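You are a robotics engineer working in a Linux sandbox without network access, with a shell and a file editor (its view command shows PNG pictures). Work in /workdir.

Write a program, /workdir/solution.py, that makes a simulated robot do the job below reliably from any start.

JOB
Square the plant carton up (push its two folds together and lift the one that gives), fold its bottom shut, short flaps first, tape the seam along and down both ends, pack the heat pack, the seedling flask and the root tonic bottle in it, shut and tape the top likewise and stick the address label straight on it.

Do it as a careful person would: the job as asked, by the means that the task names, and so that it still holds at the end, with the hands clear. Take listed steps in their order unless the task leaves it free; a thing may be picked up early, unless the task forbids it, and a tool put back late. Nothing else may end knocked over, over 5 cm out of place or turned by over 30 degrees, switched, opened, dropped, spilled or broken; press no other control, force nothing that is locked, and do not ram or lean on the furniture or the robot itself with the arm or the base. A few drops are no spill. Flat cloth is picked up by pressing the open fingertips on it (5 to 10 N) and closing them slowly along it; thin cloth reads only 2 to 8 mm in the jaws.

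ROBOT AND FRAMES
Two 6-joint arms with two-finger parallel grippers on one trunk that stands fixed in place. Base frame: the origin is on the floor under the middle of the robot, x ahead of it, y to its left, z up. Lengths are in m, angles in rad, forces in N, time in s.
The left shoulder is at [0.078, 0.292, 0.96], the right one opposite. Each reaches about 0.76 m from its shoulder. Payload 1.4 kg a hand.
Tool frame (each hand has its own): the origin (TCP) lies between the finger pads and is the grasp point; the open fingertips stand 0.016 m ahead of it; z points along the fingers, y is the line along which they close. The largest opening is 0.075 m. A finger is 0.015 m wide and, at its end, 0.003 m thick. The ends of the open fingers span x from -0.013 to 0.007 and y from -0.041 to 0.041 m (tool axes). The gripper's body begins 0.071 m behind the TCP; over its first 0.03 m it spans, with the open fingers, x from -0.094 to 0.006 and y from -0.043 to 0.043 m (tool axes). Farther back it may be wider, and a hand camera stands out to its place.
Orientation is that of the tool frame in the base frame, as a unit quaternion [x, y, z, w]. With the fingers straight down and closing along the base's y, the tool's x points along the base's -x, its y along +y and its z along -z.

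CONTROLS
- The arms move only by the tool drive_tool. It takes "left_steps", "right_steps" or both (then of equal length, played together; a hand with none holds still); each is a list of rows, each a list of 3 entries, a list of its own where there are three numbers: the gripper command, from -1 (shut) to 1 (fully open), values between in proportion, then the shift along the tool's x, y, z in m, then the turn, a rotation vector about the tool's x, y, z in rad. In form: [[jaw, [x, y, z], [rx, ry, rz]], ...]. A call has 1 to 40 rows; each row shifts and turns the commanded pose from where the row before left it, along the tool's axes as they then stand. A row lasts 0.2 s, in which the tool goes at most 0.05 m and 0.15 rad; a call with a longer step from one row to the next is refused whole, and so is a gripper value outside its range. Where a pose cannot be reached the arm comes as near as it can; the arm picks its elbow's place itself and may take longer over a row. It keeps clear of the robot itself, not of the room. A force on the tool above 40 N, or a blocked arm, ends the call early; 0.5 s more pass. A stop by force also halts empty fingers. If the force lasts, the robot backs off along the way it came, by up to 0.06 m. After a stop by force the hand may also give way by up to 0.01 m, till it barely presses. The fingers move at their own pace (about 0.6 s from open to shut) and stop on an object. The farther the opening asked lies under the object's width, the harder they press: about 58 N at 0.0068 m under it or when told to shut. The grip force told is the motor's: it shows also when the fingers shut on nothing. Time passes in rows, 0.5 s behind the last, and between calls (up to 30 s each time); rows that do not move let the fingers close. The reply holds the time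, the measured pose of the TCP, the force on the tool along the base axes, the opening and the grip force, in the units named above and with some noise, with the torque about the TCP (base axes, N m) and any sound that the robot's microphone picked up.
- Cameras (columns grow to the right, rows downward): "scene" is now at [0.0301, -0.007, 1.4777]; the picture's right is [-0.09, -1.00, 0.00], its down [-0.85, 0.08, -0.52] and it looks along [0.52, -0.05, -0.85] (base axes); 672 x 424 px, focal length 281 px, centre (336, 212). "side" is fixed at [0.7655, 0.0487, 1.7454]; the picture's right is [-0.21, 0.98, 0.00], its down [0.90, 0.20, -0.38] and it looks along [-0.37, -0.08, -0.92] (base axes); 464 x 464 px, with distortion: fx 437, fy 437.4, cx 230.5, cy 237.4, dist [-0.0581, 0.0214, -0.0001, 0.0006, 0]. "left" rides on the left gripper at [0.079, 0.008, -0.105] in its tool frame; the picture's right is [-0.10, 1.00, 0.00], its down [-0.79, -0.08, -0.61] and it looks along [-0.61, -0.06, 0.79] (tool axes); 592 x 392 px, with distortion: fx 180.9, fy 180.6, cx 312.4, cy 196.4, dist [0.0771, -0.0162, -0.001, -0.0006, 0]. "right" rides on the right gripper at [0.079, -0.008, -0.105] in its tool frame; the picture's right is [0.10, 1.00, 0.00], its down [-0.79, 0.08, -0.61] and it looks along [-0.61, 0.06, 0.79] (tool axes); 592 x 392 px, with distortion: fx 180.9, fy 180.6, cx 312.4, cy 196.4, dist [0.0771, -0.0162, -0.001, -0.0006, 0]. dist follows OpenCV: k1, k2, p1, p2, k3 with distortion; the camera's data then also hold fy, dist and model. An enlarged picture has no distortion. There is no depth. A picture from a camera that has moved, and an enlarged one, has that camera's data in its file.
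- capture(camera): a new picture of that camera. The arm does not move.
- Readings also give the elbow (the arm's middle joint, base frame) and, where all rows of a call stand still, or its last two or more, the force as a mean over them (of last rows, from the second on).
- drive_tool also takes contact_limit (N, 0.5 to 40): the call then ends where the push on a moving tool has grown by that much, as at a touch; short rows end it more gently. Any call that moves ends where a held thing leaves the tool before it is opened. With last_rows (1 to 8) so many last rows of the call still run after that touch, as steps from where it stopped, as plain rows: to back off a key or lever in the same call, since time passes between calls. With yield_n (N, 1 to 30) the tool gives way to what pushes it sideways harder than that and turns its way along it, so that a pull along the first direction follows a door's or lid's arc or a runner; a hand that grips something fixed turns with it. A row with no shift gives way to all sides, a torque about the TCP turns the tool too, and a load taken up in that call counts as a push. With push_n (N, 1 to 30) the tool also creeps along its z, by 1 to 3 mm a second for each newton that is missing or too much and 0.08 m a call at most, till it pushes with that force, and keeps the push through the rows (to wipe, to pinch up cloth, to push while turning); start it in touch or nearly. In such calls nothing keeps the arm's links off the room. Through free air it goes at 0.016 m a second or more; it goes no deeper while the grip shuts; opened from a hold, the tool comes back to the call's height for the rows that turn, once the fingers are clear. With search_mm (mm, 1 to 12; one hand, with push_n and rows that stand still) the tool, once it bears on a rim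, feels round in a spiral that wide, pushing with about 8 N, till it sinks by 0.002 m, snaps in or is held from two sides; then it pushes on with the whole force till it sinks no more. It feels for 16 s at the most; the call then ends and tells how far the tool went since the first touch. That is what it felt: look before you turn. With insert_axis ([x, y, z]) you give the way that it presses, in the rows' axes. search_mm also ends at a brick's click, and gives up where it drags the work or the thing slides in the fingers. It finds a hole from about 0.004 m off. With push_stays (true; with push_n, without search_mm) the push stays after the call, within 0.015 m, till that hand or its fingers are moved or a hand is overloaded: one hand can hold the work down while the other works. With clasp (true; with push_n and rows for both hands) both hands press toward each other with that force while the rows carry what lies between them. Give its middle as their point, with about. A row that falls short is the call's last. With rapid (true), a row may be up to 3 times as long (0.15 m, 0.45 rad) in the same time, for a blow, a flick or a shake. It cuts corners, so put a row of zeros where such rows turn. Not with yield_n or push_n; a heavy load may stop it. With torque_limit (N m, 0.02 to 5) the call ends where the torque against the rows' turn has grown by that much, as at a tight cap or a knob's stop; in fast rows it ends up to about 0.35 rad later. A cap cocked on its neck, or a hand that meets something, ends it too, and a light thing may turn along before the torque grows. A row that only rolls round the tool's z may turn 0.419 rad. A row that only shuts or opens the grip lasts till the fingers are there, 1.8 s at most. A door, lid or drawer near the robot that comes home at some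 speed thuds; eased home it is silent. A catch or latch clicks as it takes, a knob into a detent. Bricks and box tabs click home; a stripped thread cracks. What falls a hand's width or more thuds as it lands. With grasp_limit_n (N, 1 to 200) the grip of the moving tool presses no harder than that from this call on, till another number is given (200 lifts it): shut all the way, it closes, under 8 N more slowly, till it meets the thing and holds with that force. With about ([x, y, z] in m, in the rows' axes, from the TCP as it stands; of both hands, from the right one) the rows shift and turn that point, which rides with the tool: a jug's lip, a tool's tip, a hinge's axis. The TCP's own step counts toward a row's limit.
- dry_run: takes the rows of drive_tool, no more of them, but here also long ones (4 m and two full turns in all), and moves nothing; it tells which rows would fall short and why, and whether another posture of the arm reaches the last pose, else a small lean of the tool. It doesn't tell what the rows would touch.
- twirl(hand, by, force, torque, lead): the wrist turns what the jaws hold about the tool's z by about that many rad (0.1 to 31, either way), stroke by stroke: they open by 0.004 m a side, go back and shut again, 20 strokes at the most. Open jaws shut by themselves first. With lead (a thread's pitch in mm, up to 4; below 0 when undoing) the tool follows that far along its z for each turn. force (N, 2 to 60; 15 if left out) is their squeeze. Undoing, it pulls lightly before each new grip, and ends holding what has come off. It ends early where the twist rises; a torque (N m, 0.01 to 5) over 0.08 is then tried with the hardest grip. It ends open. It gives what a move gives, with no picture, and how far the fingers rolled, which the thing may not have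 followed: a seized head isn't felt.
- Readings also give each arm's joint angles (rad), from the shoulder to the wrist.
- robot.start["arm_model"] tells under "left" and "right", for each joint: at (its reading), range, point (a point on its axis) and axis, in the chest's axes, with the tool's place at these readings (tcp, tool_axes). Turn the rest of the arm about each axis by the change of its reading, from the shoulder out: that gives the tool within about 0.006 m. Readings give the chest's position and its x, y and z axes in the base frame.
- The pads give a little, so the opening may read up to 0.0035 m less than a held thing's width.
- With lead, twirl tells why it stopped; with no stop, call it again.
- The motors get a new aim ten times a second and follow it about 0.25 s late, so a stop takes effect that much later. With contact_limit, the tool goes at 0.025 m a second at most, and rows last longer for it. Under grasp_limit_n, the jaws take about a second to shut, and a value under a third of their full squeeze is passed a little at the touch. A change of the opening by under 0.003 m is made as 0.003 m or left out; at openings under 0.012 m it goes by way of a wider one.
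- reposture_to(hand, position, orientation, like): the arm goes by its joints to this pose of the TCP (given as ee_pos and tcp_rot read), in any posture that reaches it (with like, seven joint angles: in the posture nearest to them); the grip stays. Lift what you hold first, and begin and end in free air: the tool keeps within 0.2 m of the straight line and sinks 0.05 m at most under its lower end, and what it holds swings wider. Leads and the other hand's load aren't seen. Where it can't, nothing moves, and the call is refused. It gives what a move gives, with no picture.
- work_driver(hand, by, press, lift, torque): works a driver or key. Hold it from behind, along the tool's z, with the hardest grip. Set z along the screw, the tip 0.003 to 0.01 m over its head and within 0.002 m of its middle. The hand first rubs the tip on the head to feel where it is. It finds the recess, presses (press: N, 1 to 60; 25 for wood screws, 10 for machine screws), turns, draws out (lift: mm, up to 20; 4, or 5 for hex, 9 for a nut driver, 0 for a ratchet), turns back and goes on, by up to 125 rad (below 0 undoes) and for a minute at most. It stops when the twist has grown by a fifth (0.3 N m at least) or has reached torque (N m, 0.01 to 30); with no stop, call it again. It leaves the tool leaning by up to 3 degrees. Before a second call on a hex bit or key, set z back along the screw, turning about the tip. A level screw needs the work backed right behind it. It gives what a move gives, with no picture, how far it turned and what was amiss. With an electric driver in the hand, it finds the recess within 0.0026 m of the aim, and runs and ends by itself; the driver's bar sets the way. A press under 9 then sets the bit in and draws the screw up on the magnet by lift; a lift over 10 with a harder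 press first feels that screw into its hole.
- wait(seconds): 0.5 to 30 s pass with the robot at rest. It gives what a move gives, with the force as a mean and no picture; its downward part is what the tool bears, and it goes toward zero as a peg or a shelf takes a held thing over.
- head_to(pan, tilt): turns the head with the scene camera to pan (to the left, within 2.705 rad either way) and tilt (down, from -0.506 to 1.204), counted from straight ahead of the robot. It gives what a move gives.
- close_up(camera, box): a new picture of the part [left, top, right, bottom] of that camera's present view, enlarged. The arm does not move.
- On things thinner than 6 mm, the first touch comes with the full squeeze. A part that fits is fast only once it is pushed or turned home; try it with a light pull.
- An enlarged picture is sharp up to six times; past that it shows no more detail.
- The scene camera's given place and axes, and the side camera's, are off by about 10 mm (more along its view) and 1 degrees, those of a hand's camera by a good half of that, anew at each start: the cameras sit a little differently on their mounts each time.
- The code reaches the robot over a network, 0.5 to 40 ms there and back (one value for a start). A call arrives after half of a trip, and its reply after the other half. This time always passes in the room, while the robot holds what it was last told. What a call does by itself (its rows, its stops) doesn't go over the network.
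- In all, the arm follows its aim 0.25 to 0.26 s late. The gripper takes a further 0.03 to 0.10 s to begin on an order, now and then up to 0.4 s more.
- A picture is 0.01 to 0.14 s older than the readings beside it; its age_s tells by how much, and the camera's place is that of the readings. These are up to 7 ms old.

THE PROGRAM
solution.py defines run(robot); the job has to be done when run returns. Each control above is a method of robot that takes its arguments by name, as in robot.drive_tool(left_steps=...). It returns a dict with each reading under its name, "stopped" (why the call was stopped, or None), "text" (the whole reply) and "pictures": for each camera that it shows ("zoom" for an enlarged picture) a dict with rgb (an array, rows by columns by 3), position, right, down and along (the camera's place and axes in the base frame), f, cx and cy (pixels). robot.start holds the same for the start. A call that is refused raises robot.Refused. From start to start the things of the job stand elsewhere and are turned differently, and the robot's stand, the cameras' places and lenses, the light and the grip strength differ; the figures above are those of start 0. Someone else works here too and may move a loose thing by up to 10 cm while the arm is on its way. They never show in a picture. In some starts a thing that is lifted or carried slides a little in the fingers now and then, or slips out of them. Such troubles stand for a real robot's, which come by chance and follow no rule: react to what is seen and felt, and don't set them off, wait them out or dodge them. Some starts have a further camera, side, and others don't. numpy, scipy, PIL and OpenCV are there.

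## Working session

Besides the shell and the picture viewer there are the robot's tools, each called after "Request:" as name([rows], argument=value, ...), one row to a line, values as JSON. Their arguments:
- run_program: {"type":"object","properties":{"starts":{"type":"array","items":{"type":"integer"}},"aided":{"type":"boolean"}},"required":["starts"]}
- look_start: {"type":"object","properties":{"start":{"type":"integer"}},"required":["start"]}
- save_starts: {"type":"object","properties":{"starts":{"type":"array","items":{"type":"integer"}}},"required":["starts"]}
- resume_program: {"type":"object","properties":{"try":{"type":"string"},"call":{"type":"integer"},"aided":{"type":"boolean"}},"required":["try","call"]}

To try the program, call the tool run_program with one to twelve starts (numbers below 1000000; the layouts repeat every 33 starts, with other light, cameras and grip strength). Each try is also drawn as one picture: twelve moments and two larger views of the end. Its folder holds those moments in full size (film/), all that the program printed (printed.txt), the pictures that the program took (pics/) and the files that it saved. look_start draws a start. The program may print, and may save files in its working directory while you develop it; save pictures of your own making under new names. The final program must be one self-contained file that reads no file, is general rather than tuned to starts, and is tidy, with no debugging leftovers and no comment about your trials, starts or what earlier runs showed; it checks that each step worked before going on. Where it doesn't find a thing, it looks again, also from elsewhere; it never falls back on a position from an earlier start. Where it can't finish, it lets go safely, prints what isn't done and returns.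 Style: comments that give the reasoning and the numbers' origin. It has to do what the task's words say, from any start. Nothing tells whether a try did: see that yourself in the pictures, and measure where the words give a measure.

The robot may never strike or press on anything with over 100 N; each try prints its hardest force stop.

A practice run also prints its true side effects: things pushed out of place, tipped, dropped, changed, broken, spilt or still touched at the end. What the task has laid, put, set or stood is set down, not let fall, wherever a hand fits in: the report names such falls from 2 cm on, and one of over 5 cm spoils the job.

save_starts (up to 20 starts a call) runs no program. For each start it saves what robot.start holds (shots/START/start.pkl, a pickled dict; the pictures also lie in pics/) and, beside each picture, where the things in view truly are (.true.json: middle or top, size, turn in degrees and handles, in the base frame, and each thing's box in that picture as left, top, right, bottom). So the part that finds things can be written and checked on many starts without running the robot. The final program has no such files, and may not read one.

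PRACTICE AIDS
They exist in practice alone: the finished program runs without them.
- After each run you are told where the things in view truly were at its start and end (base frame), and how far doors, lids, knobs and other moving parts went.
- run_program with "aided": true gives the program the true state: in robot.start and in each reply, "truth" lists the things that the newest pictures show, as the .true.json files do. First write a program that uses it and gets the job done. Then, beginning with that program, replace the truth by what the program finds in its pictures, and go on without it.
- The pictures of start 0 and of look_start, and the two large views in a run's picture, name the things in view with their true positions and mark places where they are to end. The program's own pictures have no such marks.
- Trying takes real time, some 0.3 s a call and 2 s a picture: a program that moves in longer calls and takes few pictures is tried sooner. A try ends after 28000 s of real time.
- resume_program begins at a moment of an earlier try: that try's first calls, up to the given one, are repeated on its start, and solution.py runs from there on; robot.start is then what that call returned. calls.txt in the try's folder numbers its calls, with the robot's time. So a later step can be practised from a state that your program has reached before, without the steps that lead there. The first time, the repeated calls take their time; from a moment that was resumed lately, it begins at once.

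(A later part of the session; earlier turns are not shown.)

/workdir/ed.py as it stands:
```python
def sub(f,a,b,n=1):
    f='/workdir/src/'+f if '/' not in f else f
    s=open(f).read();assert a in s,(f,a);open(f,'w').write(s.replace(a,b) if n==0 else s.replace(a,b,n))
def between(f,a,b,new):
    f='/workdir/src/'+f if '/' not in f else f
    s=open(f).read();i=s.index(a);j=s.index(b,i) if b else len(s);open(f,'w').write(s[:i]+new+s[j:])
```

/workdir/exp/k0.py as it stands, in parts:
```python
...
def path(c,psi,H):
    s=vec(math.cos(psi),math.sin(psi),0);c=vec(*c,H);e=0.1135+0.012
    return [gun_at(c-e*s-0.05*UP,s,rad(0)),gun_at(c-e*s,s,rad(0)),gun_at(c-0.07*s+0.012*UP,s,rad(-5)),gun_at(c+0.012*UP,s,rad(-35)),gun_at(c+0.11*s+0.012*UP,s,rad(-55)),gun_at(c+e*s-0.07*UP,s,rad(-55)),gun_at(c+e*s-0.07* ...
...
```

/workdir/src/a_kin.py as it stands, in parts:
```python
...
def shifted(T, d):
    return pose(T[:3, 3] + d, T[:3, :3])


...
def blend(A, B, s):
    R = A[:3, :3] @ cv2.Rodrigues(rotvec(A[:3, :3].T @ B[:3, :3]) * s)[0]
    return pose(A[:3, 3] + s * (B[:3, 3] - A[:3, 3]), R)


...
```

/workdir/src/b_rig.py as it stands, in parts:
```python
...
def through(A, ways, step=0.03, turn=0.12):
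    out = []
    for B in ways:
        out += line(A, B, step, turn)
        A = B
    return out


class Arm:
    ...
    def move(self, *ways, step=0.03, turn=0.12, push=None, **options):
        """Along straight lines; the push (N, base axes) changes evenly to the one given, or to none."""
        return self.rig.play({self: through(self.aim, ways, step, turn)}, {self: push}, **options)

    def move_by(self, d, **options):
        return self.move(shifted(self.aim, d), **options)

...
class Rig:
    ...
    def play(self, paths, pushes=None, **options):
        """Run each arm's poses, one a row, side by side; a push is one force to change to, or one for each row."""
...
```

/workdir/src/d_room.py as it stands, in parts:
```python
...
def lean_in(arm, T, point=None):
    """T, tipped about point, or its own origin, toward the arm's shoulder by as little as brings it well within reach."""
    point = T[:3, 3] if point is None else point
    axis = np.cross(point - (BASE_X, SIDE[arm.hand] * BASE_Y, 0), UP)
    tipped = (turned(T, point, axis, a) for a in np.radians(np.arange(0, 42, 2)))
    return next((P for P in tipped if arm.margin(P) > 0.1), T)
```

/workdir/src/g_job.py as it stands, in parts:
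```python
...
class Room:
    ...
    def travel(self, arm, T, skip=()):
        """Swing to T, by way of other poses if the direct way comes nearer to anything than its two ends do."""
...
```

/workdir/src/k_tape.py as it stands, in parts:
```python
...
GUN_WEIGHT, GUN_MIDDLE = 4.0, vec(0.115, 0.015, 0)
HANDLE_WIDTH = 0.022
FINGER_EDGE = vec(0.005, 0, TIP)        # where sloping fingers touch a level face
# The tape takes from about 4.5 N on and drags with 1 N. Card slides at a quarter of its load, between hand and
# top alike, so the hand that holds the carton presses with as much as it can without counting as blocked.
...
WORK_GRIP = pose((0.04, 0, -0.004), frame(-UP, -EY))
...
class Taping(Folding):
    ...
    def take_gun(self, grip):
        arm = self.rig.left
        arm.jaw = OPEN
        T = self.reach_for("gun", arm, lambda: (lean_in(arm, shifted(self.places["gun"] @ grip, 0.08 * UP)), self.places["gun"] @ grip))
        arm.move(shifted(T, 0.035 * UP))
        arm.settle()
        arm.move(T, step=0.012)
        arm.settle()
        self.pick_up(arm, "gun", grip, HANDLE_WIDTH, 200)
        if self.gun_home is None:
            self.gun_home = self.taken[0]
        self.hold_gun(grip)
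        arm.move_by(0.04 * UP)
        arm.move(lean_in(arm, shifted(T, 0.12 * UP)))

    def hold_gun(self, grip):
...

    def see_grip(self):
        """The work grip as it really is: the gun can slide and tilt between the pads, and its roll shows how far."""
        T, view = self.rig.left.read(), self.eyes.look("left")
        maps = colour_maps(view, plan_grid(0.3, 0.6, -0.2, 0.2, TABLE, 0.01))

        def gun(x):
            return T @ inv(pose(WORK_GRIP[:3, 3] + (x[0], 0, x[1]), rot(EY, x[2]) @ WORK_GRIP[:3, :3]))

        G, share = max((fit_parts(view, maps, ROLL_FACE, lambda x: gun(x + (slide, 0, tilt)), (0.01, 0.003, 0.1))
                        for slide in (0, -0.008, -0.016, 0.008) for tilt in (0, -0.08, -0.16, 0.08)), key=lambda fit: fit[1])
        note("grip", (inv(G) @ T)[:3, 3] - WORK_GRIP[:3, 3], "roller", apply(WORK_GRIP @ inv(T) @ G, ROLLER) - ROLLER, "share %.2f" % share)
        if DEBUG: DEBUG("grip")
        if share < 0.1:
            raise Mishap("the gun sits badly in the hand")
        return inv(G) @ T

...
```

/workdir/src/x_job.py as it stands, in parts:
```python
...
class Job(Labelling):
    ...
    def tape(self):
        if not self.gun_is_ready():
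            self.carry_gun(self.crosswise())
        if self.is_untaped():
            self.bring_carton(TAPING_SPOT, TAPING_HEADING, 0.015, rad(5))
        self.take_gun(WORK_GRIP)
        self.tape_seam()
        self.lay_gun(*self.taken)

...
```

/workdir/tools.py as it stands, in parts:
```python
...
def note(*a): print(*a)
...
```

View /tmp/a.png

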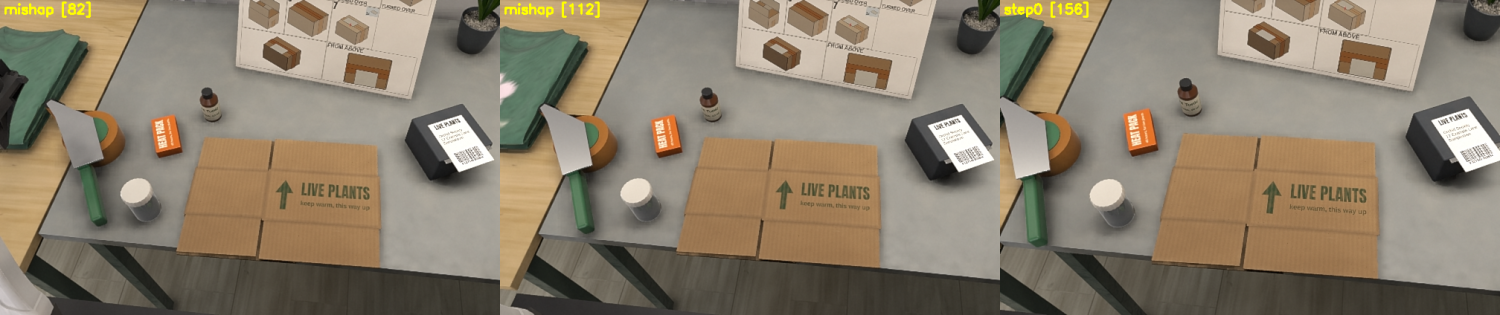

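```bash
cd /workdir && cat > /tmp/c.py <<'E'
import pickle,glob
for f in sorted(glob.glob('/workdir/runs/*/rec.pkl')):
    try: R=pickle.load(open(f,'rb'))
    except Exception: continue
    for i,r in enumerate(R):
        x=r['r'];s=x.get('stopped') or ''
        if 'held thing' in s:
            h='left' if 'left hand' in s else 'right';p=R[i-1]['last']
            print(f.split('/')[3],r['n'],h,s[11:17],x[h+'_ee_pos'],p[h+'_opening'],p[h+'_gripper_force'],x[h+'_opening'],x.get('heard'))
        elif r['name']=='drive_tool' and i>1:
            for h in('left','right'):
                st=r['args'].get(h+'_steps')
                if st and st[-1][0]==-1 and x[h+'_opening']>0.008 and x[h+'_gripper_force']<3: print('  weak',f.split('/')[3],r['n'],h,x[h+'_opening'],x[h+'_gripper_force'])
E
python3 /tmp/c.py | head -30; grep -h "grip \[" runs/09[2-9]*/log.txt runs/101*/log.txt | sed 's/.*roller \[ *//' | awk '{if($3+0<-0.012||$3+0>0.012||$1+0>0.008||$1+0<-0.008)print}' | head; cat src/l_pack.py
```

```text
076_start17 549 right row 3  [0.4611, -0.1113, 0.8301] 0.0496 0.3 0.017 None
087_start36 79 left row 9  [0.3018, 0.5767, 0.8958] 0.0255 35.8 0.0 None
087_start36 191 left row 4  [0.6389, 0.1149, 0.867] 0.0363 12.6 0.0191 None
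  weak 087_start39 188 left 0.0144 0.1
092_start34 279 right row 3  [0.466, -0.0995, 0.9099] 0.05 0.3 0.0163 None
  weak 092_start39 209 left 0.009 0.0
092_start53 283 right row 3  [0.4633, -0.0977, 0.9125] 0.0504 0.1 0.0166 None
  weak 092_start65 956 left 0.0129 0.0
  weak 096_start39 211 left 0.009 0.1
  weak 096_start42 210 left 0.0092 0.0
  weak 096_start65 258 left 0.0087 0.1
  weak 097_start42 210 left 0.0126 0.1
  weak 098_start42 210 left 0.0092 0.1
  weak 099_start42 210 left 0.0126 0.1
  weak 101_start68 82 left 0.0223 0.3
101_start68 83 left row 3  [0.4101, 0.4222, 0.8949] 0.0223 0.3 0.0 None
  weak 101_start71 178 left 0.0114 0.0
  weak 101_start72 202 left 0.0123 0.0
101_start74 81 left row 4  [0.3972, 0.5655, 0.8879] 0.0218 56.0 0.0 thud
  weak 101_start76 184 left 0.0127 0.1
-0.0004  0.      0.0166] share 0.32
-0.001 -0.    -0.014] share 0.34
-0.0011  0.     -0.0128] share 0.33
-0.0053  0.     -0.0124] share 0.41


# -------------------------------------------------------------------- packing
# Hand and camera together are 0.2 m long, and the carton 0.22 m. To reach its floor with the heat pack, the hand
# goes in lengthwise. Flask and bottle are tall enough for the camera to stay outside, over a long flap; they stand
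# at mid-length, where the short flaps pass them by as they are creased.

ITEM_GRIP = 12          # N
PACKING_HEADING = rad(-37)      # of the carton's length: straight away from the left shoulder


def item_grip(name, slope, back, depth):
    """In the item's frame: the fingertips this far back from its middle and under its top."""
    return tip_pose(vec(-back, 0, HALF[name][2] - depth), pointing(0, rad(slope), math.pi), TIP_MIDDLE)


def width_at(name, grip):
    """The item's width in this grip: the bottle is narrower at its cap."""
    return 0.023 if name == "bottle" and grip is PACKING[name][0] else 2 * HALF[name][1]


def pushed(I, spot, d):
    """Where the heat pack comes to lie when this spot of it is pushed along d; its corners, 0.05 m out, take the friction."""
    for _ in range(8):
        lever = np.cross(UP, I[:3, :3] @ spot)
        turn = lever @ d / 8 / (0.05 ** 2 + lever @ lever)
        I = pose(I[:3, 3] + d / 8 - turn * lever, rot(UP, turn) @ I[:3, :3])
    return I


# For each item: the grip, and the item's place in a frame on the carton's floor.
PACKING = {"heat pack": (item_grip("heat pack", 72, 0.02, 0.015), pose((0.058, -0.02, 0.018), rot(EX, rad(-8)))),
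           "flask": (item_grip("flask", 93, 0, 0.016), pose((-0.002, 0.038, 0.040), rot(UP, rad(-90)))),
           "bottle": (item_grip("bottle", 90, 0, 0.013), pose((-0.011, -0.04, 0.043), rot(UP, rad(90))))}


class Packing(Taping):
    """The left hand puts the items in from above; those that stand too far off for that are fetched nearer first."""

    def floor(self):
        return shifted(level_frame(self.carton, 1), (TABLE + BOARD - self.carton.T[2, 3]) * UP)

    def room_at(self, arm, T, opening=MAX_OPENING):
        """The room at T and on the way up from it. The fingers alone may come close to the table."""
        if arm.margin(T) < 0.04:
            return -1.0
        body = self.balls(arm, T, opening)[len(self.held[arm.hand]) + FINGER_BALLS:]
        return min((body[:, 2] - body[:, 3]).min() - TABLE,
                   *(self.gap(arm, P, ("table", "arm"), opening) for P in (T, self.above(arm, T, 0.03), self.above(arm, T, 0.06))))

    def above(self, arm, T, height):
        return lean_in(arm, shifted(T, height * UP))

    def plan_take(self, name, grips, skews=(0,)):
        """The room, the tool's pose and the grip for taking this item; of equal ones, the first grip."""
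        arm, I, best = self.rig.left, self.things[name].T, (-1.0, None, None)
        turns = np.arange(0, 360, 12) if self.things[name].is_round else np.add.outer(skews, (0, 180)).ravel()
        for grip in grips:
            for turn in np.radians(turns):
                T = I @ pose(R=rot(UP, turn)) @ grip
                P = lean_in(arm, T)
                tilt = apart(P, T)[1]
                if tilt < rad(7):
                    best = max(best, (min(self.room_at(arm, P), 0.008) + 0.001 * min(arm.margin(P), 0.5) - 0.01 * tilt, P, grip), key=lambda b: b[0])
            if best[0] > 0.008:
                break
        return best

    def take(self, name, T, grip):
        arm, held = self.rig.left, inv(self.places[name]) @ T
        arm.jaw, arm.push_at = OPEN, TIP_MIDDLE
        T = self.reach_for(name, arm, lambda: (self.above(arm, self.places[name] @ held, 0.08), self.places[name] @ held))
        arm.move(self.above(arm, T, 0.03))
        arm.settle(0.002)
        arm.move(T, step=0.012)
        arm.settle()
        self.pick_up(arm, name, grip, width_at(name, grip), ITEM_GRIP)
        self.held["left"] = placed_balls(inv(grip), shape_of(name, pose()).shell())
        arm.move(self.above(arm, T, 0.03), self.above(arm, T, 0.06), step=0.015)

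    def set_down(self, name, I, grip, height):
        """Lower the item from this height to its place I, let go of it with little play, and rise again."""
        arm = self.rig.left
        way = [lean_in(arm, shifted(I @ grip, h * UP), I[:3, 3] + h * UP) for h in np.linspace(height, 0, 7)]
        self.travel(arm, way[0])
        arm.move(way[1])
        arm.settle(0.002)
        if DEBUG: DEBUG("over")
        arm.move(*way[2:], step=0.012)
        arm.settle(0.002, 2)
        arm.move_by(-0.002 * UP)
        if DEBUG: DEBUG("in")
        if arm.opening() < 0.01:
            raise Mishap("the %s has slipped from the jaws" % name)
        arm.load = None
        arm.grip(jaw_for(arm.opening() + 0.011))
        self.held["left"] = np.zeros((0, 4))
        arm.move(*way[-2::-1], step=0.02)
        self.put(name, flat_pose(*I[:2, 3], yaw_of(I), FRAME_Z[name]))

    def plan_fetch(self, name):
        grips = [item_grip(name, slope, back, depth) for slope in (70, 60, 50, 42, 35, 28) for back, depth in
                 (((0, 0.03), (0, 0.042)) if self.things[name].is_round else ((0.02, 0.016), (0, 0.016), (-0.02, 0.016)))]
        return self.plan_take(name, grips, (0, -12, 12))

    def free_spot(self, name, grip, stored):
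        """A spot far to the left, where this grip can set the item down, and the packing grip can take it and those stored."""
        arm, best = self.rig.left, (-1.0, None)
        others = [t for other, t in self.things.items() if other != name]
        hands = [self.balls(arm, self.plan_take(other, [PACKING[other][0]])[1], MAX_OPENING) for other in stored]
        middles = [np.array([(*t.T[:3, 3], t.half[1] + 0.005)]) for t in others if t.is_round]
        for y in self.bench_edge - np.arange(0.035, 0.2, 0.02):
            for x in np.arange(self.table_edge + 0.04, 0.6, 0.02):
                I = pose((x, y, FRAME_Z[name]), rot(UP, math.atan2(y - BASE_Y, x - BASE_X)))
                item, worth = shape_of(name, I), 0.1 * y - 0.02 * abs(x - (0.55 if name == "heat pack" else 0.3))
                room = min(0.015, arm.margin(I @ PACKING[name][0]) / 8 + 0.005, arm.margin(I @ grip) / 8)
                if room + worth > best[0]:
                    room = min(room, clearance(item.shell(), others) - 0.005, *map(item.gap, hands + middles),
                               *(self.gap(arm, lean_in(arm, I @ g), ("table", "arm", name), MAX_OPENING) for g in (grip, PACKING[name][0])))
                    best = max(best, (room + worth, I, room), key=lambda b: b[0])
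        note("spot", name, best[1][:2, 3], best[2])
        return best[1]

    def pushing_pose(self, point, d):
        """An arm, and the pose from which its shut fingertips can push this point of the heat pack along d."""
        item, fingers = self.things["heat pack"], hand_balls(0.0)
        for arm in self.rig.arms:
            bearing = math.atan2(point[1] - SIDE[arm.hand] * BASE_Y, point[0] - BASE_X)
            for slope, roll in ((s, r) for s in (60, 50, 42, 36, 31, 27) for r in (180, 135, -135, 105, -105)):
                T = tip_pose(vec(*point[:2], TABLE + 0.008), pointing(bearing, rad(slope), rad(roll)))
                back = next((b for b in np.arange(0.01, 0.06, 0.004) if item.gap(placed_balls(shifted(T, -b * unit(d)), fingers)) > 0.005), 1.0)
                T, stroke = shifted(T, -back * unit(d)), d + 0.008 * unit(d)
                way = [shifted(T, s) for s in (0.03 * UP, *np.linspace(0 * d, stroke, 4))]
                skips = [("arm", "heat pack")] * 2 + [("arm", "heat pack", "carton")] * 3      # the flat carton is pushed along
                if min(map(arm.margin, way)) > 0.06 and min(self.gap(arm, P, skip, 0.0) for P, skip in zip(way, skips)) > 0.004:
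                    return arm, T, stroke
        return None

    def nudge_heat_pack(self):
        """Where it lies too far off and crosswise for the jaws, push it nearer and round. Returns whether there was a way."""
        I, (a, b, _) = self.places["heat pack"], HALF["heat pack"]
        others = [t for name, t in self.things.items() if name not in ("heat pack", "carton")]

        def cost(I):
            x, y = I[:2, 3] - (BASE_X, BASE_Y)
            crowded = max(0, 0.035 - clearance(shape_of("heat pack", I).shell(), others))
            return math.hypot(x, y) + 0.1 * math.sin(yaw_of(I) - math.atan2(y, x)) ** 2 + 3 * crowded

        spots = [(vec(u, s * b, 0), -s * EY) for s in (-1, 1) for u in (-0.034, -0.024, -0.012, 0, 0.012, 0.024, 0.034)]
        spots += [(vec(s * a, u, 0), -s * EX) for s in (-1, 1) for u in (-0.016, 0, 0.016)]
        strokes = [(spot, length * I[:3, :3] @ rot(UP, rad(slant)) @ inward)
                   for spot, inward in spots for slant in (-35, 0, 35) for length in (0.03, 0.05, 0.07)]
        gains = [cost(I) - cost(pushed(I, *stroke)) for stroke in strokes]
        # Near a corner the fingertips often slip off, so such a stroke counts half.
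        ranked = sorted(zip(gains, strokes), key=lambda s: -s[0] * (0.5 if np.linalg.norm(s[1][0]) > math.hypot(0.03, b) else 1))
        for gain, (spot, d) in ranked:
            if gain > 0.005 and (plan := self.pushing_pose(apply(I, spot), d)):
                break
        else:
            return False
        arm, T, stroke = plan
        note("nudge", arm.hand, I[:2, 3], math.degrees(yaw_of(I)), spot, d, cost(I), cost(pushed(I, spot, d)), math.degrees(yaw_of(pushed(I, spot, d))))
        arm.jaw, arm.push_at, held = SHUT, TIP_MIDDLE, inv(I) @ T
        T = self.reach_for("heat pack", arm, lambda: (self.above(arm, self.places["heat pack"] @ held, 0.07), self.places["heat pack"] @ held))
        arm.move(shifted(T, 0.025 * UP))
        arm.settle(0.002)
        arm.move(T, step=0.008)
        arm.settle(0.002, 2)
        if DEBUG: DEBUG("nudge")
        arm.move_by(stroke, step=0.006, push=0.5 * unit(d))
        if DEBUG: DEBUG("nudged")
        self.put("heat pack", pushed(self.places["heat pack"], spot, d))
        arm.move(self.above(arm, shifted(arm.aim, -0.006 * unit(d)), 0.04), step=0.012)
        return True

    def in_the_way(self, edge):
        """The items that do not stand to the left of edge, or not where the packing grip can take them."""
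        return [name for name in ITEMS if name in self.places and
                (self.things[name].rim()[:, 1].min() < edge or self.plan_take(name, [PACKING[name][0]])[0] < 0.004)]

    def clear_table(self, edge):
        for _ in range(16):
            plans = {name: self.plan_fetch(name) for name in self.in_the_way(edge)}
            stored = [name for name in ITEMS if name in self.places and name not in plans]
            if not plans:
                return True
            name = max(plans, key=lambda name: round(plans[name][0], 3) + 0.001 * self.places[name][1, 3])
            room, T, grip = plans[name]
            note("fetch", name, room)
            if room > 0.002:
                I = self.free_spot(name, grip, stored)
                self.take(name, T, grip)
                self.set_down(name, I, grip, 0.06)
            elif not ("heat pack" in plans and self.nudge_heat_pack()):
                break
            self.look_round()
        return False

    def pack(self, name):
        grip, place = PACKING[name]
        self.bring_carton(PACKING_SPOT, PACKING_HEADING, 0.025, rad(10))
        self.clear_table(0.0)
        self.take(name, self.plan_take(name, [grip])[1], grip)
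        self.set_down(name, self.floor() @ place, grip, 0.21)
        self.lifted(name)
```

```bash
cd /workdir && cat > /tmp/p.py <<'E'
import sys;sys.path.insert(0,'/workdir')
from ed import *
K='src/k_tape.py'
sub(K,'''        arm.move_by(0.04 * UP)
        arm.move(lean_in(arm, shifted(T, 0.12 * UP)))
''','''        arm.move(shifted(T, GUN_LIFT * UP))
''')
sub(K,'''HANDLE_WIDTH = 0.022
''','''HANDLE_WIDTH = 0.022
GUN_LIFT = 0.05                         # its sagging head then clears the table by 2 cm
''')
sub(K,'''        arm = self.rig.left
        self.travel(arm, lean_in(arm, shifted(G @ grip, 0.12 * UP)))
        arm.move(shifted(G @ grip, 0.04 * UP), shifted(G @ grip, 0.02 * UP))
''','''        """The heavy gun is carried no higher than it has to be."""
        arm, T = self.rig.left, shifted(G @ grip, GUN_LIFT * UP)
        ways = [through(arm.aim, [shifted(blend(arm.aim, T, 0.5), (*d, 0)), T]) for d in
                ((0, 0), (-0.05, 0), (0, 0.05), (-0.08, -0.03), (-0.1, -0.08))] if arm.aim[2, 3] < T[2, 3] + 0.02 else []
        need = min(0.01, *(self.gap(arm, P, ("table",)) - 0.003 for P in (arm.aim, T)))
        way = next((way for way in ways if min(self.gap(arm, P, ("table",)) for P in way) > need), None)
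        note("low way", way is not None)
        if way:
            self.rig.play({arm: way})
        else:
            self.raise_gun()
            self.travel(arm, lean_in(arm, shifted(G @ grip, 0.12 * UP)))
        arm.move(T, shifted(G @ grip, 0.02 * UP))
''')
sub(K,'''    def see_grip(self):''','''    def raise_gun(self):
        arm = self.rig.left
        arm.move(lean_in(arm, shifted(arm.aim, max(0.0, TABLE + 0.145 - arm.aim[2, 3]) * UP)))

    def see_grip(self):''')
sub('src/x_job.py','''        self.take_gun(WORK_GRIP)
''','''        self.take_gun(WORK_GRIP)
        self.raise_gun()
''')
E
python3 /tmp/p.py; cat src/h_square.py; cat mj | head -40 | cut -c1-200
```

```text
# ------------------------------------------------------------ squaring it up

FLAT_ANGLE = rad(2)
ENTRY_X = 0.374         # from here on the left wrist clears the platform with the fingers as low as 33 degrees
OVERBEND = rad(137)     # as far as the walls go
TIP_MIDDLE = vec(0.002, 0, TIP)
OUTER_TIP = vec(0.002, -MAX_OPENING / 2, TIP)       # the tip of the right hand's right finger
UPPER_EDGE = vec(0.002, 0.003, TIP)                 # of the shut fingertips
LOWER_EDGE = vec(0.002, -0.003, TIP)
PIN = 18
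SET_TIME = 6            # s that a crease is held bent, for it takes its set slowly
LEANS = np.radians((35, 27, 20, 12))                # the more the lifting finger leans, the less it needs friction


def rest_angle(bent):
    """Where the walls come to rest after they were bent this far."""
    return bent - rad(44) - rad(11) * math.cos(bent - rad(44))


def lifting_pose(C, angle, lean, pitch, off=0.0, x=-0.11):
    """The right hand with its outer finger against the right fold, as the right wall stands at this angle.

    The fold rests on the pad at first, the tip just under it; later the tip bears on the wall's face.
    """
    s = min(1.0, angle / rad(50))
    reach = 0.148 + off - (0.005 * math.tan(lean)) * (1 - s) - 0.008 * s
    lean += s * (LEANS[0] - lean)
    point = (x, -0.035 - reach * math.cos(angle) - 0.003 * math.sin(angle), 0.002 + reach * math.sin(angle) * (1 - 0.2 * (1 - s)))
    return tip_pose(apply(C, point), C[:3, :3] @ rot(EY, -pitch + s * (pitch - 0.2)) @ rot(EX, lean) @ frame(-UP, EY), OUTER_TIP)


class Squaring(Turning):
    """The steps that turn the flat carton into a square tube."""

    def flat_goal(self, now):
        """Where the flat carton leaves room for both hands, with a free way there."""
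        others = [t for name, t in self.things.items() if name not in ("carton", *ITEMS)]
        prints = [t.footprint() for name, t in self.things.items() if name in ("feeder", "gun")]
        far = max(self.table_edge + 0.395, corners(flat_pose(*now), FLAT_HALF)[:, 0].max())
        hand = hand_balls(MAX_OPENING)

        def gaps(place):
            return vec(*(Thing(flat_pose(*place), (*FLAT_HALF, 1.0)).gap(balls) for balls in prints))

        need = np.minimum(gaps(now), 0.012)

        def cost(goal):
            way = np.array([gaps(now + s * (goal - now)) for s in (0.25, 0.5, 0.75, 1.0)])
            C = flat_pose(*goal)
            room = clearance(placed_balls(lifting_pose(C, 0.0, LEANS[-1], 0.6, 0.012), hand), others)
            return -(0.08 * abs(goal[2] - 0.05) + 0.05 * np.linalg.norm(goal[:2] - now[:2]) + 0.1 * abs(goal[1])
                     + 5 * max(0, ENTRY_X - (goal[0] - FLAT_HALF[0] * math.cos(goal[2])))
                     + 5 * max(0, corners(C, FLAT_HALF)[:, 0].max() - far) + 0.3 * max(0, goal[0] - 0.515)
                     + 5 * np.maximum(need - way.min(0), 0).sum() + 2 * max(0, 0.01 - room) + 0.3 * max(0, 0.035 - room))

        steps = [(0.02, 0, 0), (0, 0.02, 0), (0, 0, 0.1), (0, 0.02, 0.1), (0, 0.02, -0.1), (0.02, 0, 0.1), (0.02, 0, -0.1)]
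        return max((climb(cost, (max(now[0], 0.505), now[1], yaw), steps, 4) for yaw in (0.05, now[2])), key=lambda r: r[1])[0]

    def slide_flat(self, goal):
        """Both hands press their shut fingertips on the flat carton and draw it along."""
        now, arms = self.carton.as_flat(), self.rig.arms
        way = [now] + line(now, flat_pose(*goal), 0.012, 0.05)
        spots = ([vec(-0.07, 0.135, FLAT_TOP - 0.003)], [vec(-0.07, y, FLAT_TOP) for y in (-0.025, -0.08)])
        options = {arm: [[tip_pose(apply(C, spot), rot(UP, -heading * SIDE[arm.hand]) @ rot(EY, -lean) @ frame(-UP, EY)) for C in way]
                         for lean in (0.4, 0.55, 0.7) for heading in (0.55, 0.8, 0.3) for spot in own] for arm, own in zip(arms, spots)}
        *chosen, room = self.best_ways({arm: [[shifted(path[0], 0.06 * UP), path[0], path[-1]] for path in paths] for arm, paths in options.items()},
                                       [lying(C, 0.0) for C in (now, now, way[-1])], dict.fromkeys(arms, 0.0), 0.008)
        note("slide flat", chosen, room)
        holds = {arm: options[arm][i] for arm, i in zip(arms, chosen)}
        for arm, path in holds.items():
            arm.jaw, arm.push_at = SHUT, TIP_MIDDLE
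            self.travel(arm, shifted(path[0], 0.06 * UP))
        self.check_carton()
        self.rig.move_both(*(path[0] for path in holds.values()), step=0.02)
        self.rig.move_both(*(arm.aim for arm in arms), pushes=(-7 * UP, -7 * UP))
        drags = [2 * unit((path[-1] - path[0])[:3, 3]) - 7 * UP for path in holds.values()]
        self.rig.play({arm: path[1:] for arm, path in holds.items()}, {arm: [drag] * (len(way) - 1) for arm, drag in zip(arms, drags)})
        behind = [np.clip((arm.aim - arm.read())[:3, 3], -0.015, 0.015) * (1, 1, 0) for arm in arms]
        note("behind", behind)
        self.rig.move_both(*(shifted(arm.aim, d) for arm, d in zip(arms, behind)), step=0.005, pushes=drags)
        self.rig.move_both(*(path[-1] for path in holds.values()))
        self.rig.move_both(*(shifted(arm.aim, 0.06 * UP) for arm in arms))
        self.set_carton(lying(way[-1], FLAT_ANGLE))

    def lay_flat_carton(self):
        for slides_left in (3, 2, 1, 0):
            self.park()
            now = see_flat(self.eyes)[0]
            if now is None:
                raise Failed("the flat carton is not to be seen")
            self.set_carton(lying(flat_pose(*now), FLAT_ANGLE))
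            goal = self.flat_goal(now)
            note("flat", now, goal)
            if not slides_left or np.all(np.abs(goal - now) < (0.006, 0.015, 0.08)):
                return
            self.slide_flat(goal)

    def plan_lift(self, C, beside):
        """The right hand's lean and pitch with most room at the fold, of those that keep off the left arm; and that room."""
        right, best = self.rig.right, (-1.0, None)
        for lift in [(lean, pitch) for lean in LEANS for pitch in (0.2, 0.4, 0.6)]:
            room = min(0.008, self.gap(right, lifting_pose(C, 0.0, *lift, 0.012), ("table", "carton", "arm"), MAX_OPENING))
            if room > best[0] and all(balls_gap(self.balls(right, lifting_pose(C, rad(a), *lift), MAX_OPENING), beside) > 0.002
                                      for a in (0, 15, 30, 50, 90, 135)):
                best = (room, lift)
        return best

    def entry_axes(self, C):
        """The left hand's axes, as low as may be, that leave both hands room to work."""
        left, best = self.rig.left, (-0.005, None)
        for pitch, heading in ((p, h) for p in np.radians(np.arange(32, 60, 2)) for h in (-0.2, -0.1, 0.0, 0.1, 0.2)):
            R = rot(UP, heading) @ rot(EY, pitch) @ frame(EX, UP)
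            T = tip_pose(apply(C, (-FLAT_HALF[0] - 0.006, 0, 0.005)), R, UPPER_EDGE)
            if self.gap(left, T, ("table", "carton", "arm"), 0.0) > 0.008:
                room = self.plan_lift(C, self.balls(left, shifted(T, 0.02 * C[:3, 0]), 0.0))[0]
                if room > best[0] + 0.004:
                    best = (room, R)
                if room > 0.004:
                    break
        if best[1] is None:
            raise Failed("the hands find no room at the flat carton")
        return best[1]

    def pin_lower_layer(self, R):
        """Work the left fingertips in between the two layers and press the lower one on the table.

        Without that the stiff creases keep the carton flat, and it would rise as one with the lifted fold.
        """
        left, right = self.rig.arms
        C = self.carton.as_flat()
        X, Y = C[:3, 0], C[:3, 1]
        left.jaw, right.jaw = SHUT, OPEN
        left.push_at, right.push_at = UPPER_EDGE, TIP_MIDDLE

        def tips(depth, z, y=0.0):
            return tip_pose(apply(C, (depth - FLAT_HALF[0], y, z)), R, UPPER_EDGE)

        steady = max((tip_pose(apply(C, (0.0, -0.02, FLAT_TOP)), rot(UP, heading) @ rot(EY, -lean) @ frame(-UP, EY))
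                      for heading in (1.3, 1.1, 0.9) for lean in (0.55, 0.7)),
                     key=lambda T: min(right.margin(shifted(T, 0.05 * UP)), 0.15))
        self.travel(left, tips(-0.006, 0.05))
        self.travel(right, shifted(steady, 0.05 * UP))
        self.check_carton()
        right.move(steady, step=0.02)
        right.move(steady, push=-17 * UP - 6 * X)
        before = right.read()[:3, 3]
        left.move(tips(-0.006, 0.012), step=0.015)
        left.settle(0.0007)
        left.move(tips(-0.006, 0.0055), step=0.003)
        left.settle(0.0007)
        note("at edge", apply(inv(C) @ left.read(), UPPER_EDGE))
        left.move(tips(0.005, 0.008), step=0.002, push=3 * X)
        note("entered", apply(inv(C) @ left.read(), UPPER_EDGE))
        gave = 0.0
        for k, depth in enumerate((0.010, 0.015, 0.019, 0.022, 0.024, 0.026, 0.028, 0.03)):     # sawing eases the friction
            y = 0.02 * (-1) ** k
            left.move(tips(depth + gave, 0.011, y), step=0.008, push=5 * X + UP + 2 * np.sign(y) * Y)
            gave = (right.read()[:3, 3] - before) @ X
            reached = apply(inv(C) @ left.read(), UPPER_EDGE)[0] + FLAT_HALF[0] - gave
            note("saw", depth, reached, right.read()[:3, 3] - before, apply(inv(C) @ left.read(), UPPER_EDGE))
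            if DEBUG: DEBUG("saw")
            if reached > 0.016:
                break
        left.move(tips(depth + gave, 0.01, -0.1 * y), step=0.008, push=4 * X - 2 * np.sign(y) * Y)
        left.move(tips(depth + gave, 0.0085), push=4 * X)
        left.push_at = LOWER_EDGE
        left.move(left.read(), push=-PIN * UP + X)
        note("pinned", apply(inv(C) @ left.read(), left.push_at), right.read()[:3, 3] - before)
        right.move(right.aim)
        right.move_by(0.05 * UP)
        self.park(right)
        view = self.eyes.close(corners(C, FLAT_HALF), margin=0.1)
        seen = fit_flat(view, vec(*(C[:2, 3] + gave * X[:2]), yaw_of(C)), ~covered(view, self.hiding(), 0.015))
        note("flat now", vec(*C[:2, 3], yaw_of(C)), seen, apply(inv(flat_pose(*seen)) @ left.read(), LOWER_EDGE))
        if DEBUG: DEBUG("pinned")
        self.set_carton(lying(flat_pose(*seen), FLAT_ANGLE))
        if apply(inv(flat_pose(*seen)) @ left.read(), LOWER_EDGE)[0] < -FLAT_HALF[0] - 0.002:
            raise Mishap("the fingertips did not get into the carton")

    def open_carton(self):
        """Lift the right fold, pressing it toward the left one, and bend the walls up."""
        (left, right), C = self.rig.arms, self.carton.as_flat()
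        room, lift = self.plan_lift(C, self.balls(left))
        note("lift", room, lift)
        if room < -0.005:
            raise Mishap("the right hand finds no room at the fold")
        right.push_at = OUTER_TIP
        beside = lifting_pose(C, 0.0, *lift, 0.01)
        self.travel(right, shifted(beside, 0.09 * UP))
        right.move(shifted(beside, 0.01 * UP))
        right.settle()
        right.move(beside, step=0.004)
        right.move(lifting_pose(C, 0.0, *lift), step=0.003, push=6 * C[:3, 1])
        self.bend_walls(C, lift, 0.0, rad(97))

    def bend_walls(self, C, lift, start, end):
        """Turn the right wall from start to end, follow it back as it springs, and take both hands off."""
        (left, right), Y = self.rig.arms, C[:3, 1]
        angles = np.linspace(start, end, math.ceil((end - start) / rad(3)) + 1)[1:]
        # The creases yield at about 3 N across the wall; a squeeze keeps the fold from slipping off the pad.
        self.rig.play({right: [lifting_pose(C, a, *lift) for a in angles]},
                      {right: [3 * (UP * math.cos(a) + Y * math.sin(a)) + 6 * Y * max(0, math.cos(a)) ** 4 for a in angles]})
        self.rig.call("wait", seconds=SET_TIME)
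        if DEBUG: DEBUG("bent")
        rest = rest_angle(end)
        right.move(*(lifting_pose(C, a, *lift) for a in np.linspace(end, rest + rad(5), 11)))
        right.move(shifted(right.aim, -0.04 * Y), shifted(right.aim, -0.06 * Y + 0.05 * UP), step=0.015)
        left.move(left.aim)
        out = -FLAT_HALF[0] - 0.008 - apply(inv(C) @ left.aim, LOWER_EDGE)[0]
        left.move(shifted(left.aim, 0.012 * UP), shifted(left.aim, 0.03 * UP + out * C[:3, 0]), step=0.015)
        self.set_carton(lying(C, rest))

    def plan_overbend(self, carton):
        """The room counts that for the next step too, which saves a push."""
        (left, right), C, angles = self.rig.arms, carton.as_flat(), np.linspace(carton.angle, OVERBEND, 4)
        pins = [tip_pose(apply(C, (x, y, BOARD)), rot(UP, heading) @ rot(EY, pitch) @ frame(EX, UP), LOWER_EDGE)
                for x in (-0.10, -0.11) for y in (0.07, 0.09, 0.11) for pitch in np.radians((34, 42, 50)) for heading in (0, -0.3, 0.3)]
        lifts = [(lean, pitch, 0.0, x) for x in (-0.01, -0.04, -0.08) for lean in LEANS[:2] for pitch in (0.2, 0.5)]
        i, k, room = self.best_ways({left: [[T] * 4 for T in pins], right: [[lifting_pose(C, a, *lift) for a in angles] for lift in lifts]},
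                                    [lying(C, a) for a in angles], {left: 0.0, right: MAX_OPENING}, 0.012)
        note("overbend", carton.T[:2, 3], i, k, room)
        if room > 0.002:        # it cannot exceed the board's thickness
            room = self.plan_turn(0, self.spot(FOLDING_SPOT), lying(C, math.pi / 2))[0]
        return room, pins[i], lifts[k]

    def overbend(self):
        """Pin the floor of the half-open tube and bend the walls on past square, as far as they spring back."""
        _, pin, lift = self.with_room(self.plan_overbend)
        (left, right), C, angle = self.rig.arms, self.carton.as_flat(), self.carton.angle
        X, Y = C[:3, 0], C[:3, 1]
        left.jaw, right.jaw, left.push_at, right.push_at = SHUT, OPEN, LOWER_EDGE, OUTER_TIP
        beside = shifted(lifting_pose(C, angle, *lift), -0.02 * Y)
        self.travel(right, shifted(beside, 0.04 * UP - 0.02 * Y))
        self.travel(left, shifted(pin, 0.035 * UP - 0.04 * X))
        left.move(shifted(pin, 0.014 * UP - 0.03 * X), shifted(pin, 0.014 * UP), pin, step=0.015)
        left.move(left.aim, push=-14 * UP)
        right.move(beside, step=0.015)
        self.bend_walls(C, lift, angle, OVERBEND)

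    def square_up(self):
        for _ in range(5):
            if self.carton.angle > rad(25):
                break
            self.lay_flat_carton()
            self.pin_lower_layer(self.entry_axes(self.carton.as_flat()))
            self.open_carton()
            self.park(self.rig.right, self.rig.left)
            self.see_carton(shear=True)
        else:
            raise Failed("the carton does not open")
        for _ in range(5):
            self.overbend()
            self.park(self.rig.right, self.rig.left)
            self.see_carton(shear=True)
            if self.carton.angle > rad(86):
                return
        raise Failed("the carton does not stay square")
#!/usr/bin/env python3
"""./mj [-v] [-sN] starts... : the job (its first N steps) on the mock"""
import os
os.environ['OMP_NUM_THREADS']='1'
import sys,time
exec(open('/workdir/tools.py').read())
cv2.setNumThreads(1)
V='-v' in sys.argv;N=next((int(a[2:]) for a in sys.argv if a.startswith('-s')),99)
K=next((a[2:].split(',') for a in sys.argv if a.startswith('-k')),[])
def one(s):
    w=mock(s);t0=time.time();out=[];im=None
    for n,(step,fn,ok) in enumerate(w.steps()[:N]):
        WARN.clear();NOTES.clear();err=''
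        try:
            fn();w.look_round()
            if not ok(): err=' NOT OK'
        except Failed as e: err=' FAILED '+str(e)+' @'+'>'.join(f.name for f in traceback.extract_tb(e.__traceback__)[1:])
        except Exception as e: err=' EXC '+traceback.format_exc()[-300:]
        for k in list(WARN):
            if k[0].startswith('pin_lower') and 'told' in k[1] and WARN[k]>-0.008 or k[1].endswith('told far') and WARN[k]>-0.16 or k[1]=='told arms' and WARN[k]>0.02: del WARN[k]
        ks=[x for x in NOTES if x.split()[0] in K]
        if WARN or err or V or ks: out.append('   %s: %s%s %s'%(step,warns(),err,' | '.join(ks))+(''.join('\n        '+x for x in NOTES if not x.startswith('steer')) if V else ''))
        if n<2: im=draw(w,str(s))
        if err: break
    return '\n'.join('%d%s'%(s,o) for o in out+[' (%.0fs)'%(time.time()-t0)]),im
if __name__=='__main__':
    from multiprocessing import Pool
    S=[int(a) for a in sys.argv[1:] if a[0]!='-'] or range(33);ims=[]
    for s in S: layout(s)
    with Pool(2) as p:
        for r,im in p.imap(one,S): print(r,flush=True);ims.append(im)
    tile(ims,5,330)
```

```bash
cd /workdir && for s in 72 76 67; do echo == $s; ./lg 101 $s 'at edge|entered|saw|pinned|flat now|MISHAP|lift|\] carton' 300 | awk -F'[][]' '$2<330' | sed 's/  */ /g' | cut -c1-125 | awk '/saw/{n++; if(n%3!=1)next} /at edge/{n=0} {print}' | head -24; done; ./mont 4 380 runs/101_start72/s_*pinned.png runs/101_start76/s_*pinned.png runs/101_start67/s_*pinned.png
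```

```text
== 72
[86] carton False [0.4829 0.1289 0.7461] 2.0 [80892] fill 0.950 off 0.0022
[111] carton False [0.4836 0.1289 0.7461] 2.0 [81173] fill 0.954 off 0.0006
[140] carton False [0.4829 0.1289 0.7461] 2.0 [82436] fill 0.951 off 0.0006
[167] carton False [0.4836 0.1289 0.7461] 2.0 [80280] fill 0.954 off 0.0006
[189] carton False [0.4829 0.1289 0.7461] 2.0 [81883] fill 0.951 off 0.0006
[194] carton False [0.4836 0.1289 0.7461] 2.0 [81045] fill 0.954 off 0.0006
[204] carton False [0.4829 0.1276 0.7461] 2.0 [54741] fill 0.996 off 0.0013
[217] carton False [0.4934 0.1221 0.7461] 2.0 [46126] fill 0.926 off 0.0119
[229] at edge [-0.1381 0.0015 0.0053]
[230] entered [-0.1287 -0.0007 0.0069]
[231] saw 0.01 0.008038503006008375 [ 0.0016 0.0014 -0.0001] [-0.1213 0.0246 0.0099]
[236] pinned [-0.1152 0.0162 -0.0019] [ 0.0056 -0.0022 -0.0001]
[240] flat now [0.5016 0.1227 0.0419] [ 0.5199 0.11 -0.2128] [-0.1366 -0.0035 -0.002 ]
[241] MISHAP the fingertips did not get into the carton
[247] carton False [0.5299 0.1101 0.7461] 2.0 [51149] fill 0.947 off 0.0100
[256] carton False [0.5307 0.1091 0.7461] 2.0 [35232] fill 0.997 off 0.0025
[269] carton False [0.5118 0.1249 0.7461] 2.0 [44979] fill 0.905 off 0.0066
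[281] at edge [-0.1375 0.0006 0.0057]
[282] entered [-0.1287 -0.0024 0.0065]
[283] saw 0.01 0.006810530489413255 [0.0025 0.0024 0.0001] [-0.1216 0.0227 0.0092]
[288] pinned [-0.1135 0.0153 -0.0026] [ 0.0068 -0.0009 0.0002]
[292] flat now [0.5174 0.1261 0.0393] [ 0.5372 0.1147 -0.1973] [-0.1356 -0.0043 -0.0026]
[293] MISHAP the fingertips did not get into the carton
[299] carton False [0.5454 0.1141 0.7461] 2.0 [52783] fill 0.946 off 0.0081
== 76
[91] carton False [0.463 0.0524 0.7461] 2.0 [77855] fill 0.968 off 0.0025
[119] carton False [0.463 0.0524 0.7461] 2.0 [79322] fill 0.968 off 0.0000
[142] carton False [0.463 0.0524 0.7461] 2.0 [79412] fill 0.968 off 0.0000
[171] carton False [0.463 0.0531 0.7461] 2.0 [79439] fill 0.968 off 0.0006
[176] carton False [0.463 0.0524 0.7461] 2.0 [79373] fill 0.968 off 0.0006
[186] carton False [0.4623 0.0525 0.7461] 2.0 [51386] fill 0.997 off 0.0019
[199] carton False [0.5033 0.071 0.7461] 2.0 [51363] fill 0.940 off 0.0025
[210] at edge [-0.1368 0.0005 0.0052]
[211] entered [-0.1294 -0.0017 0.0076]
[212] saw 0.01 0.005829954032008208 [ 0.0023 0.0012 -0.0001] [-0.1228 0.0185 0.0074]
[215] saw 0.022 0.016026106324966774 [ 0.0078 -0.0008 0.0001] [-0.1072 -0.0164 0.0101]
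[218] pinned [-0.1141 -0.0155 -0.0036] [ 0.0077 0.0002 -0.0001]
[222] flat now [0.5027 0.0716 0.0241] [0.5198 0.0792 0.1766] [-0.1334 -0.0029 -0.0035]
[223] MISHAP the fingertips did not get into the carton
[229] carton False [0.5235 0.0824 0.7461] 2.0 [77077] fill 0.963 off 0.0088
[238] carton False [0.5233 0.0821 0.7461] 2.0 [52221] fill 0.995 off 0.0016
[251] carton False [0.5229 0.0826 0.7461] 2.0 [58090] fill 0.996 off 0.0019
[264] carton False [0.5158 0.08 0.7461] 2.0 [57187] fill 0.941 off 0.0026
[276] at edge [-0.1374 -0.0001 0.0047]
[277] entered [-0.1274 -0.0013 0.0073]
[278] saw 0.01 0.009252344886679111 [ 0.0007 0.0009 -0. ] [-0.121 0.0236 0.0083]
[283] pinned [-0.1169 0.0199 -0.0038] [ 0.0046 -0.0014 0.0001]
[287] flat now [0.5152 0.0806 0.1021] [ 0.5323 0.07 -0.112 ] [-0.1367 0.0034 -0.0039]
[288] MISHAP the fingertips did not get into the carton
== 67
[89] carton False [ 0.4748 -0.0396 0.7461] 2.0 [81259] fill 0.954 off 0.0012
[121] carton False [ 0.4748 -0.0396 0.7461] 2.0 [82207] fill 0.954 off 0.0000
[149] carton False [ 0.4748 -0.0396 0.7461] 2.0 [82064] fill 0.954 off 0.0009
[172] carton False [ 0.4748 -0.0396 0.7461] 2.0 [82129] fill 0.954 off 0.0009
[177] carton False [ 0.4748 -0.0396 0.7461] 2.0 [82087] fill 0.955 off 0.0009
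[187] carton False [ 0.4748 -0.0402 0.7461] 2.0 [54200] fill 0.995 off 0.0012
[200] carton False [0.498 0.0218 0.7461] 2.0 [52427] fill 0.924 off 0.0056
[212] at edge [-0.1363 0.001 0.004 ]
[213] entered [-0.1297 -0.0001 0.0061]
[214] saw 0.01 0.006544906843874451 [ 0.001 0.0031 -0.0001] [-0.1233 0.0196 0.0066]
[217] saw 0.022 0.014947870100162228 [ 0.0037 0.0028 -0.0002] [-0.1122 -0.0079 0.0097]
[221] pinned [-0.1163 0.0079 -0.0036] [ 0.0023 0.0063 -0.0002]
[225] flat now [0.5037 0.0217 0.0389] [ 0.5196 0.0365 -0.0328] [-0.1317 -0.0154 -0.0038]
[226] lift 0.008 (np.float64(0.6108652381980153), 0.2)
[239] carton False [0.5375 0.2909 0.7809] 29.907498135316295 [56367] fill 0.962 off 0.2554
[240] carton True [0.5378 0.2866 0.7908] 140.91807094191333 [32687] fill 0.915 off 0.3466
[242] carton False [0.5422 0.2541 0.7908] 140.91807094191333 [60404] fill 0.940 off 0.0502
[243] carton True [0.5416 0.2566 0.7908] 140.91807094191333 [29079] fill 0.944 off 0.0469
[243] MISHAP the carton has been moved
[251] carton False [0.5416 0.2591 0.7908] 140.91807094191333 [69784] fill 0.941 off 0.0041
[259] carton False [0.5422 0.256 0.7908] 140.91807094191333 [67939] fill 0.943 off 0.0047
[268] MISHAP the carton has slipped from between the hands
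[280] carton False [0.5416 0.2628 0.7908] 140.91807094191333 [31442, 27842] fill 0.922 off 0.0122
[287] carton False [0.5403 0.2616 0.7908] 140.91807094191333 [66447] fill 0.919 off 0.0049
```

View /tmp/a.png

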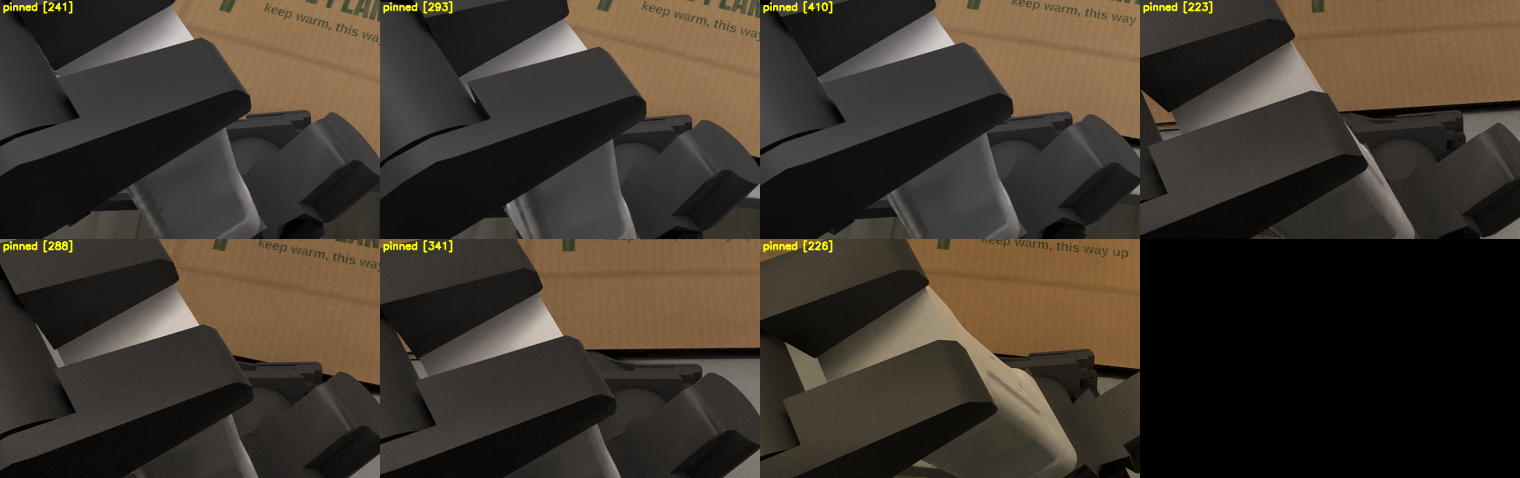

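```bash
cd /workdir && cat > /tmp/s.py <<'E'
import glob,re,numpy as np
def V(s): return [np.array(x.split(),float) for x in re.findall(r'\[([-\d. e]+)\]',s.split(']',1)[1])]
for f in sorted(glob.glob('/workdir/runs/*/log.txt')):
    if int(f.split('/')[3][:3])<96: continue
    d=None
    for l in open(f):
        if 'at edge' in l: d={'e':V(l)[0],'n':0}
        elif d is None: continue
        elif 'entered' in l: d['i']=V(l)[0]
        elif ' saw ' in l: d['n']+=1;d.setdefault('s',V(l)[-1])
        elif ' pinned' in l: d['p']=V(l)[0]
        elif 'flat now' in l:
            v=V(l);d['t']=v[1][2]-v[0][2];d['dx']=v[1][0]-v[0][0];d['q']=v[2] if len(v)>2 else np.zeros(3)
        elif ('MISHAP' in l or '] carton' in l) and 'q' in d:
            print(f.split('/')[3],'edge %.1f in %.1f,%.1f saw z %.1f n%d pin z %.1f turn %.2f dx %.0f depth %.1f'%(1e3*d['e'][2],1e3*d['i'][0]+131,1e3*d['i'][2],1e3*d['s'][2],d['n'],1e3*d['p'][2],d['t'],1e3*d['dx'],1e3*d['q'][0]+131),re.sub(r'.*\] ','',l.strip())[:22] if 'MISHAP' in l else 'ang %s off %s'%(l.split(']')[2].split()[0][:4],l.split()[-1]));d=None
E
python3 /tmp/s.py; grep -n "FLAT_HALF\|FLAT_TOP" src/c_see.py | head -3
```

```text
099_start42 edge 5.5 in 2.3,9.0 saw z 10.0 n4 pin z -0.9 turn 0.18 dx 14 depth 4.5 ang 47.8 off 0.0049
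100_start42 edge 5.6 in -0.6,6.9 saw z 10.7 n4 pin z -1.2 turn 0.10 dx 19 depth 4.2 ang 49.2 off 0.0069
101_start66 edge 4.6 in 6.3,8.2 saw z 10.1 n4 pin z -3.7 turn 0.08 dx 5 depth 7.0 ang 47.8 off 0.0039
101_start67 edge 4.0 in 1.3,6.1 saw z 6.6 n5 pin z -3.6 turn -0.07 dx 16 depth -0.7 ang 29.9 off 0.2554
101_start68 edge 3.0 in -2.5,3.7 saw z 6.4 n6 pin z -4.6 turn 0.08 dx 26 depth -0.5 ang 45.3 off 0.0087
101_start69 edge 5.0 in 2.7,7.1 saw z 9.3 n4 pin z -0.4 turn -0.01 dx 11 depth 7.1 ang 49.2 off 0.0066
101_start71 edge 6.6 in 0.5,7.4 saw z 7.9 n5 pin z -2.0 turn -0.08 dx 25 depth -1.5 ang 47.8 off 0.0071
101_start72 edge 5.3 in 2.3,6.9 saw z 9.9 n3 pin z -1.9 turn -0.25 dx 18 depth -5.6 MISHAP the fingertips 
101_start72 edge 5.7 in 2.3,6.5 saw z 9.2 n3 pin z -2.6 turn -0.24 dx 20 depth -4.6 MISHAP the fingertips 
101_start72 edge 5.5 in 2.8,6.9 saw z 9.4 n3 pin z -4.6 turn -0.17 dx 21 depth -6.4 MISHAP the fingertips 
101_start73 edge 6.8 in 1.6,7.7 saw z 8.0 n6 pin z -2.5 turn 0.12 dx 20 depth 0.3 ang 47.8 off 0.0033
101_start76 edge 5.2 in 1.6,7.6 saw z 7.4 n4 pin z -3.6 turn 0.15 dx 17 depth -2.4 MISHAP the fingertips 
101_start76 edge 4.7 in 3.6,7.3 saw z 8.3 n3 pin z -3.8 turn -0.21 dx 17 depth -5.7 MISHAP the fingertips 
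101_start76 edge 5.7 in 2.6,6.1 saw z 7.9 n4 pin z -4.1 turn 0.06 dx 19 depth -0.9 ang 47.4 off 0.0036
101_start77 edge 5.7 in 0.7,7.7 saw z 8.5 n6 pin z -2.3 turn -0.03 dx 23 depth 1.7 ang 45.6 off 0.0069
146:FLAT_HALF = ((HEIGHT + 2 * FLAP) / 2, (LENGTH + WIDTH) / 2)
147:FLAT_TOP = 0.0125
152:    z, h = FLAT_TOP, FLAT_HALF[0]
```

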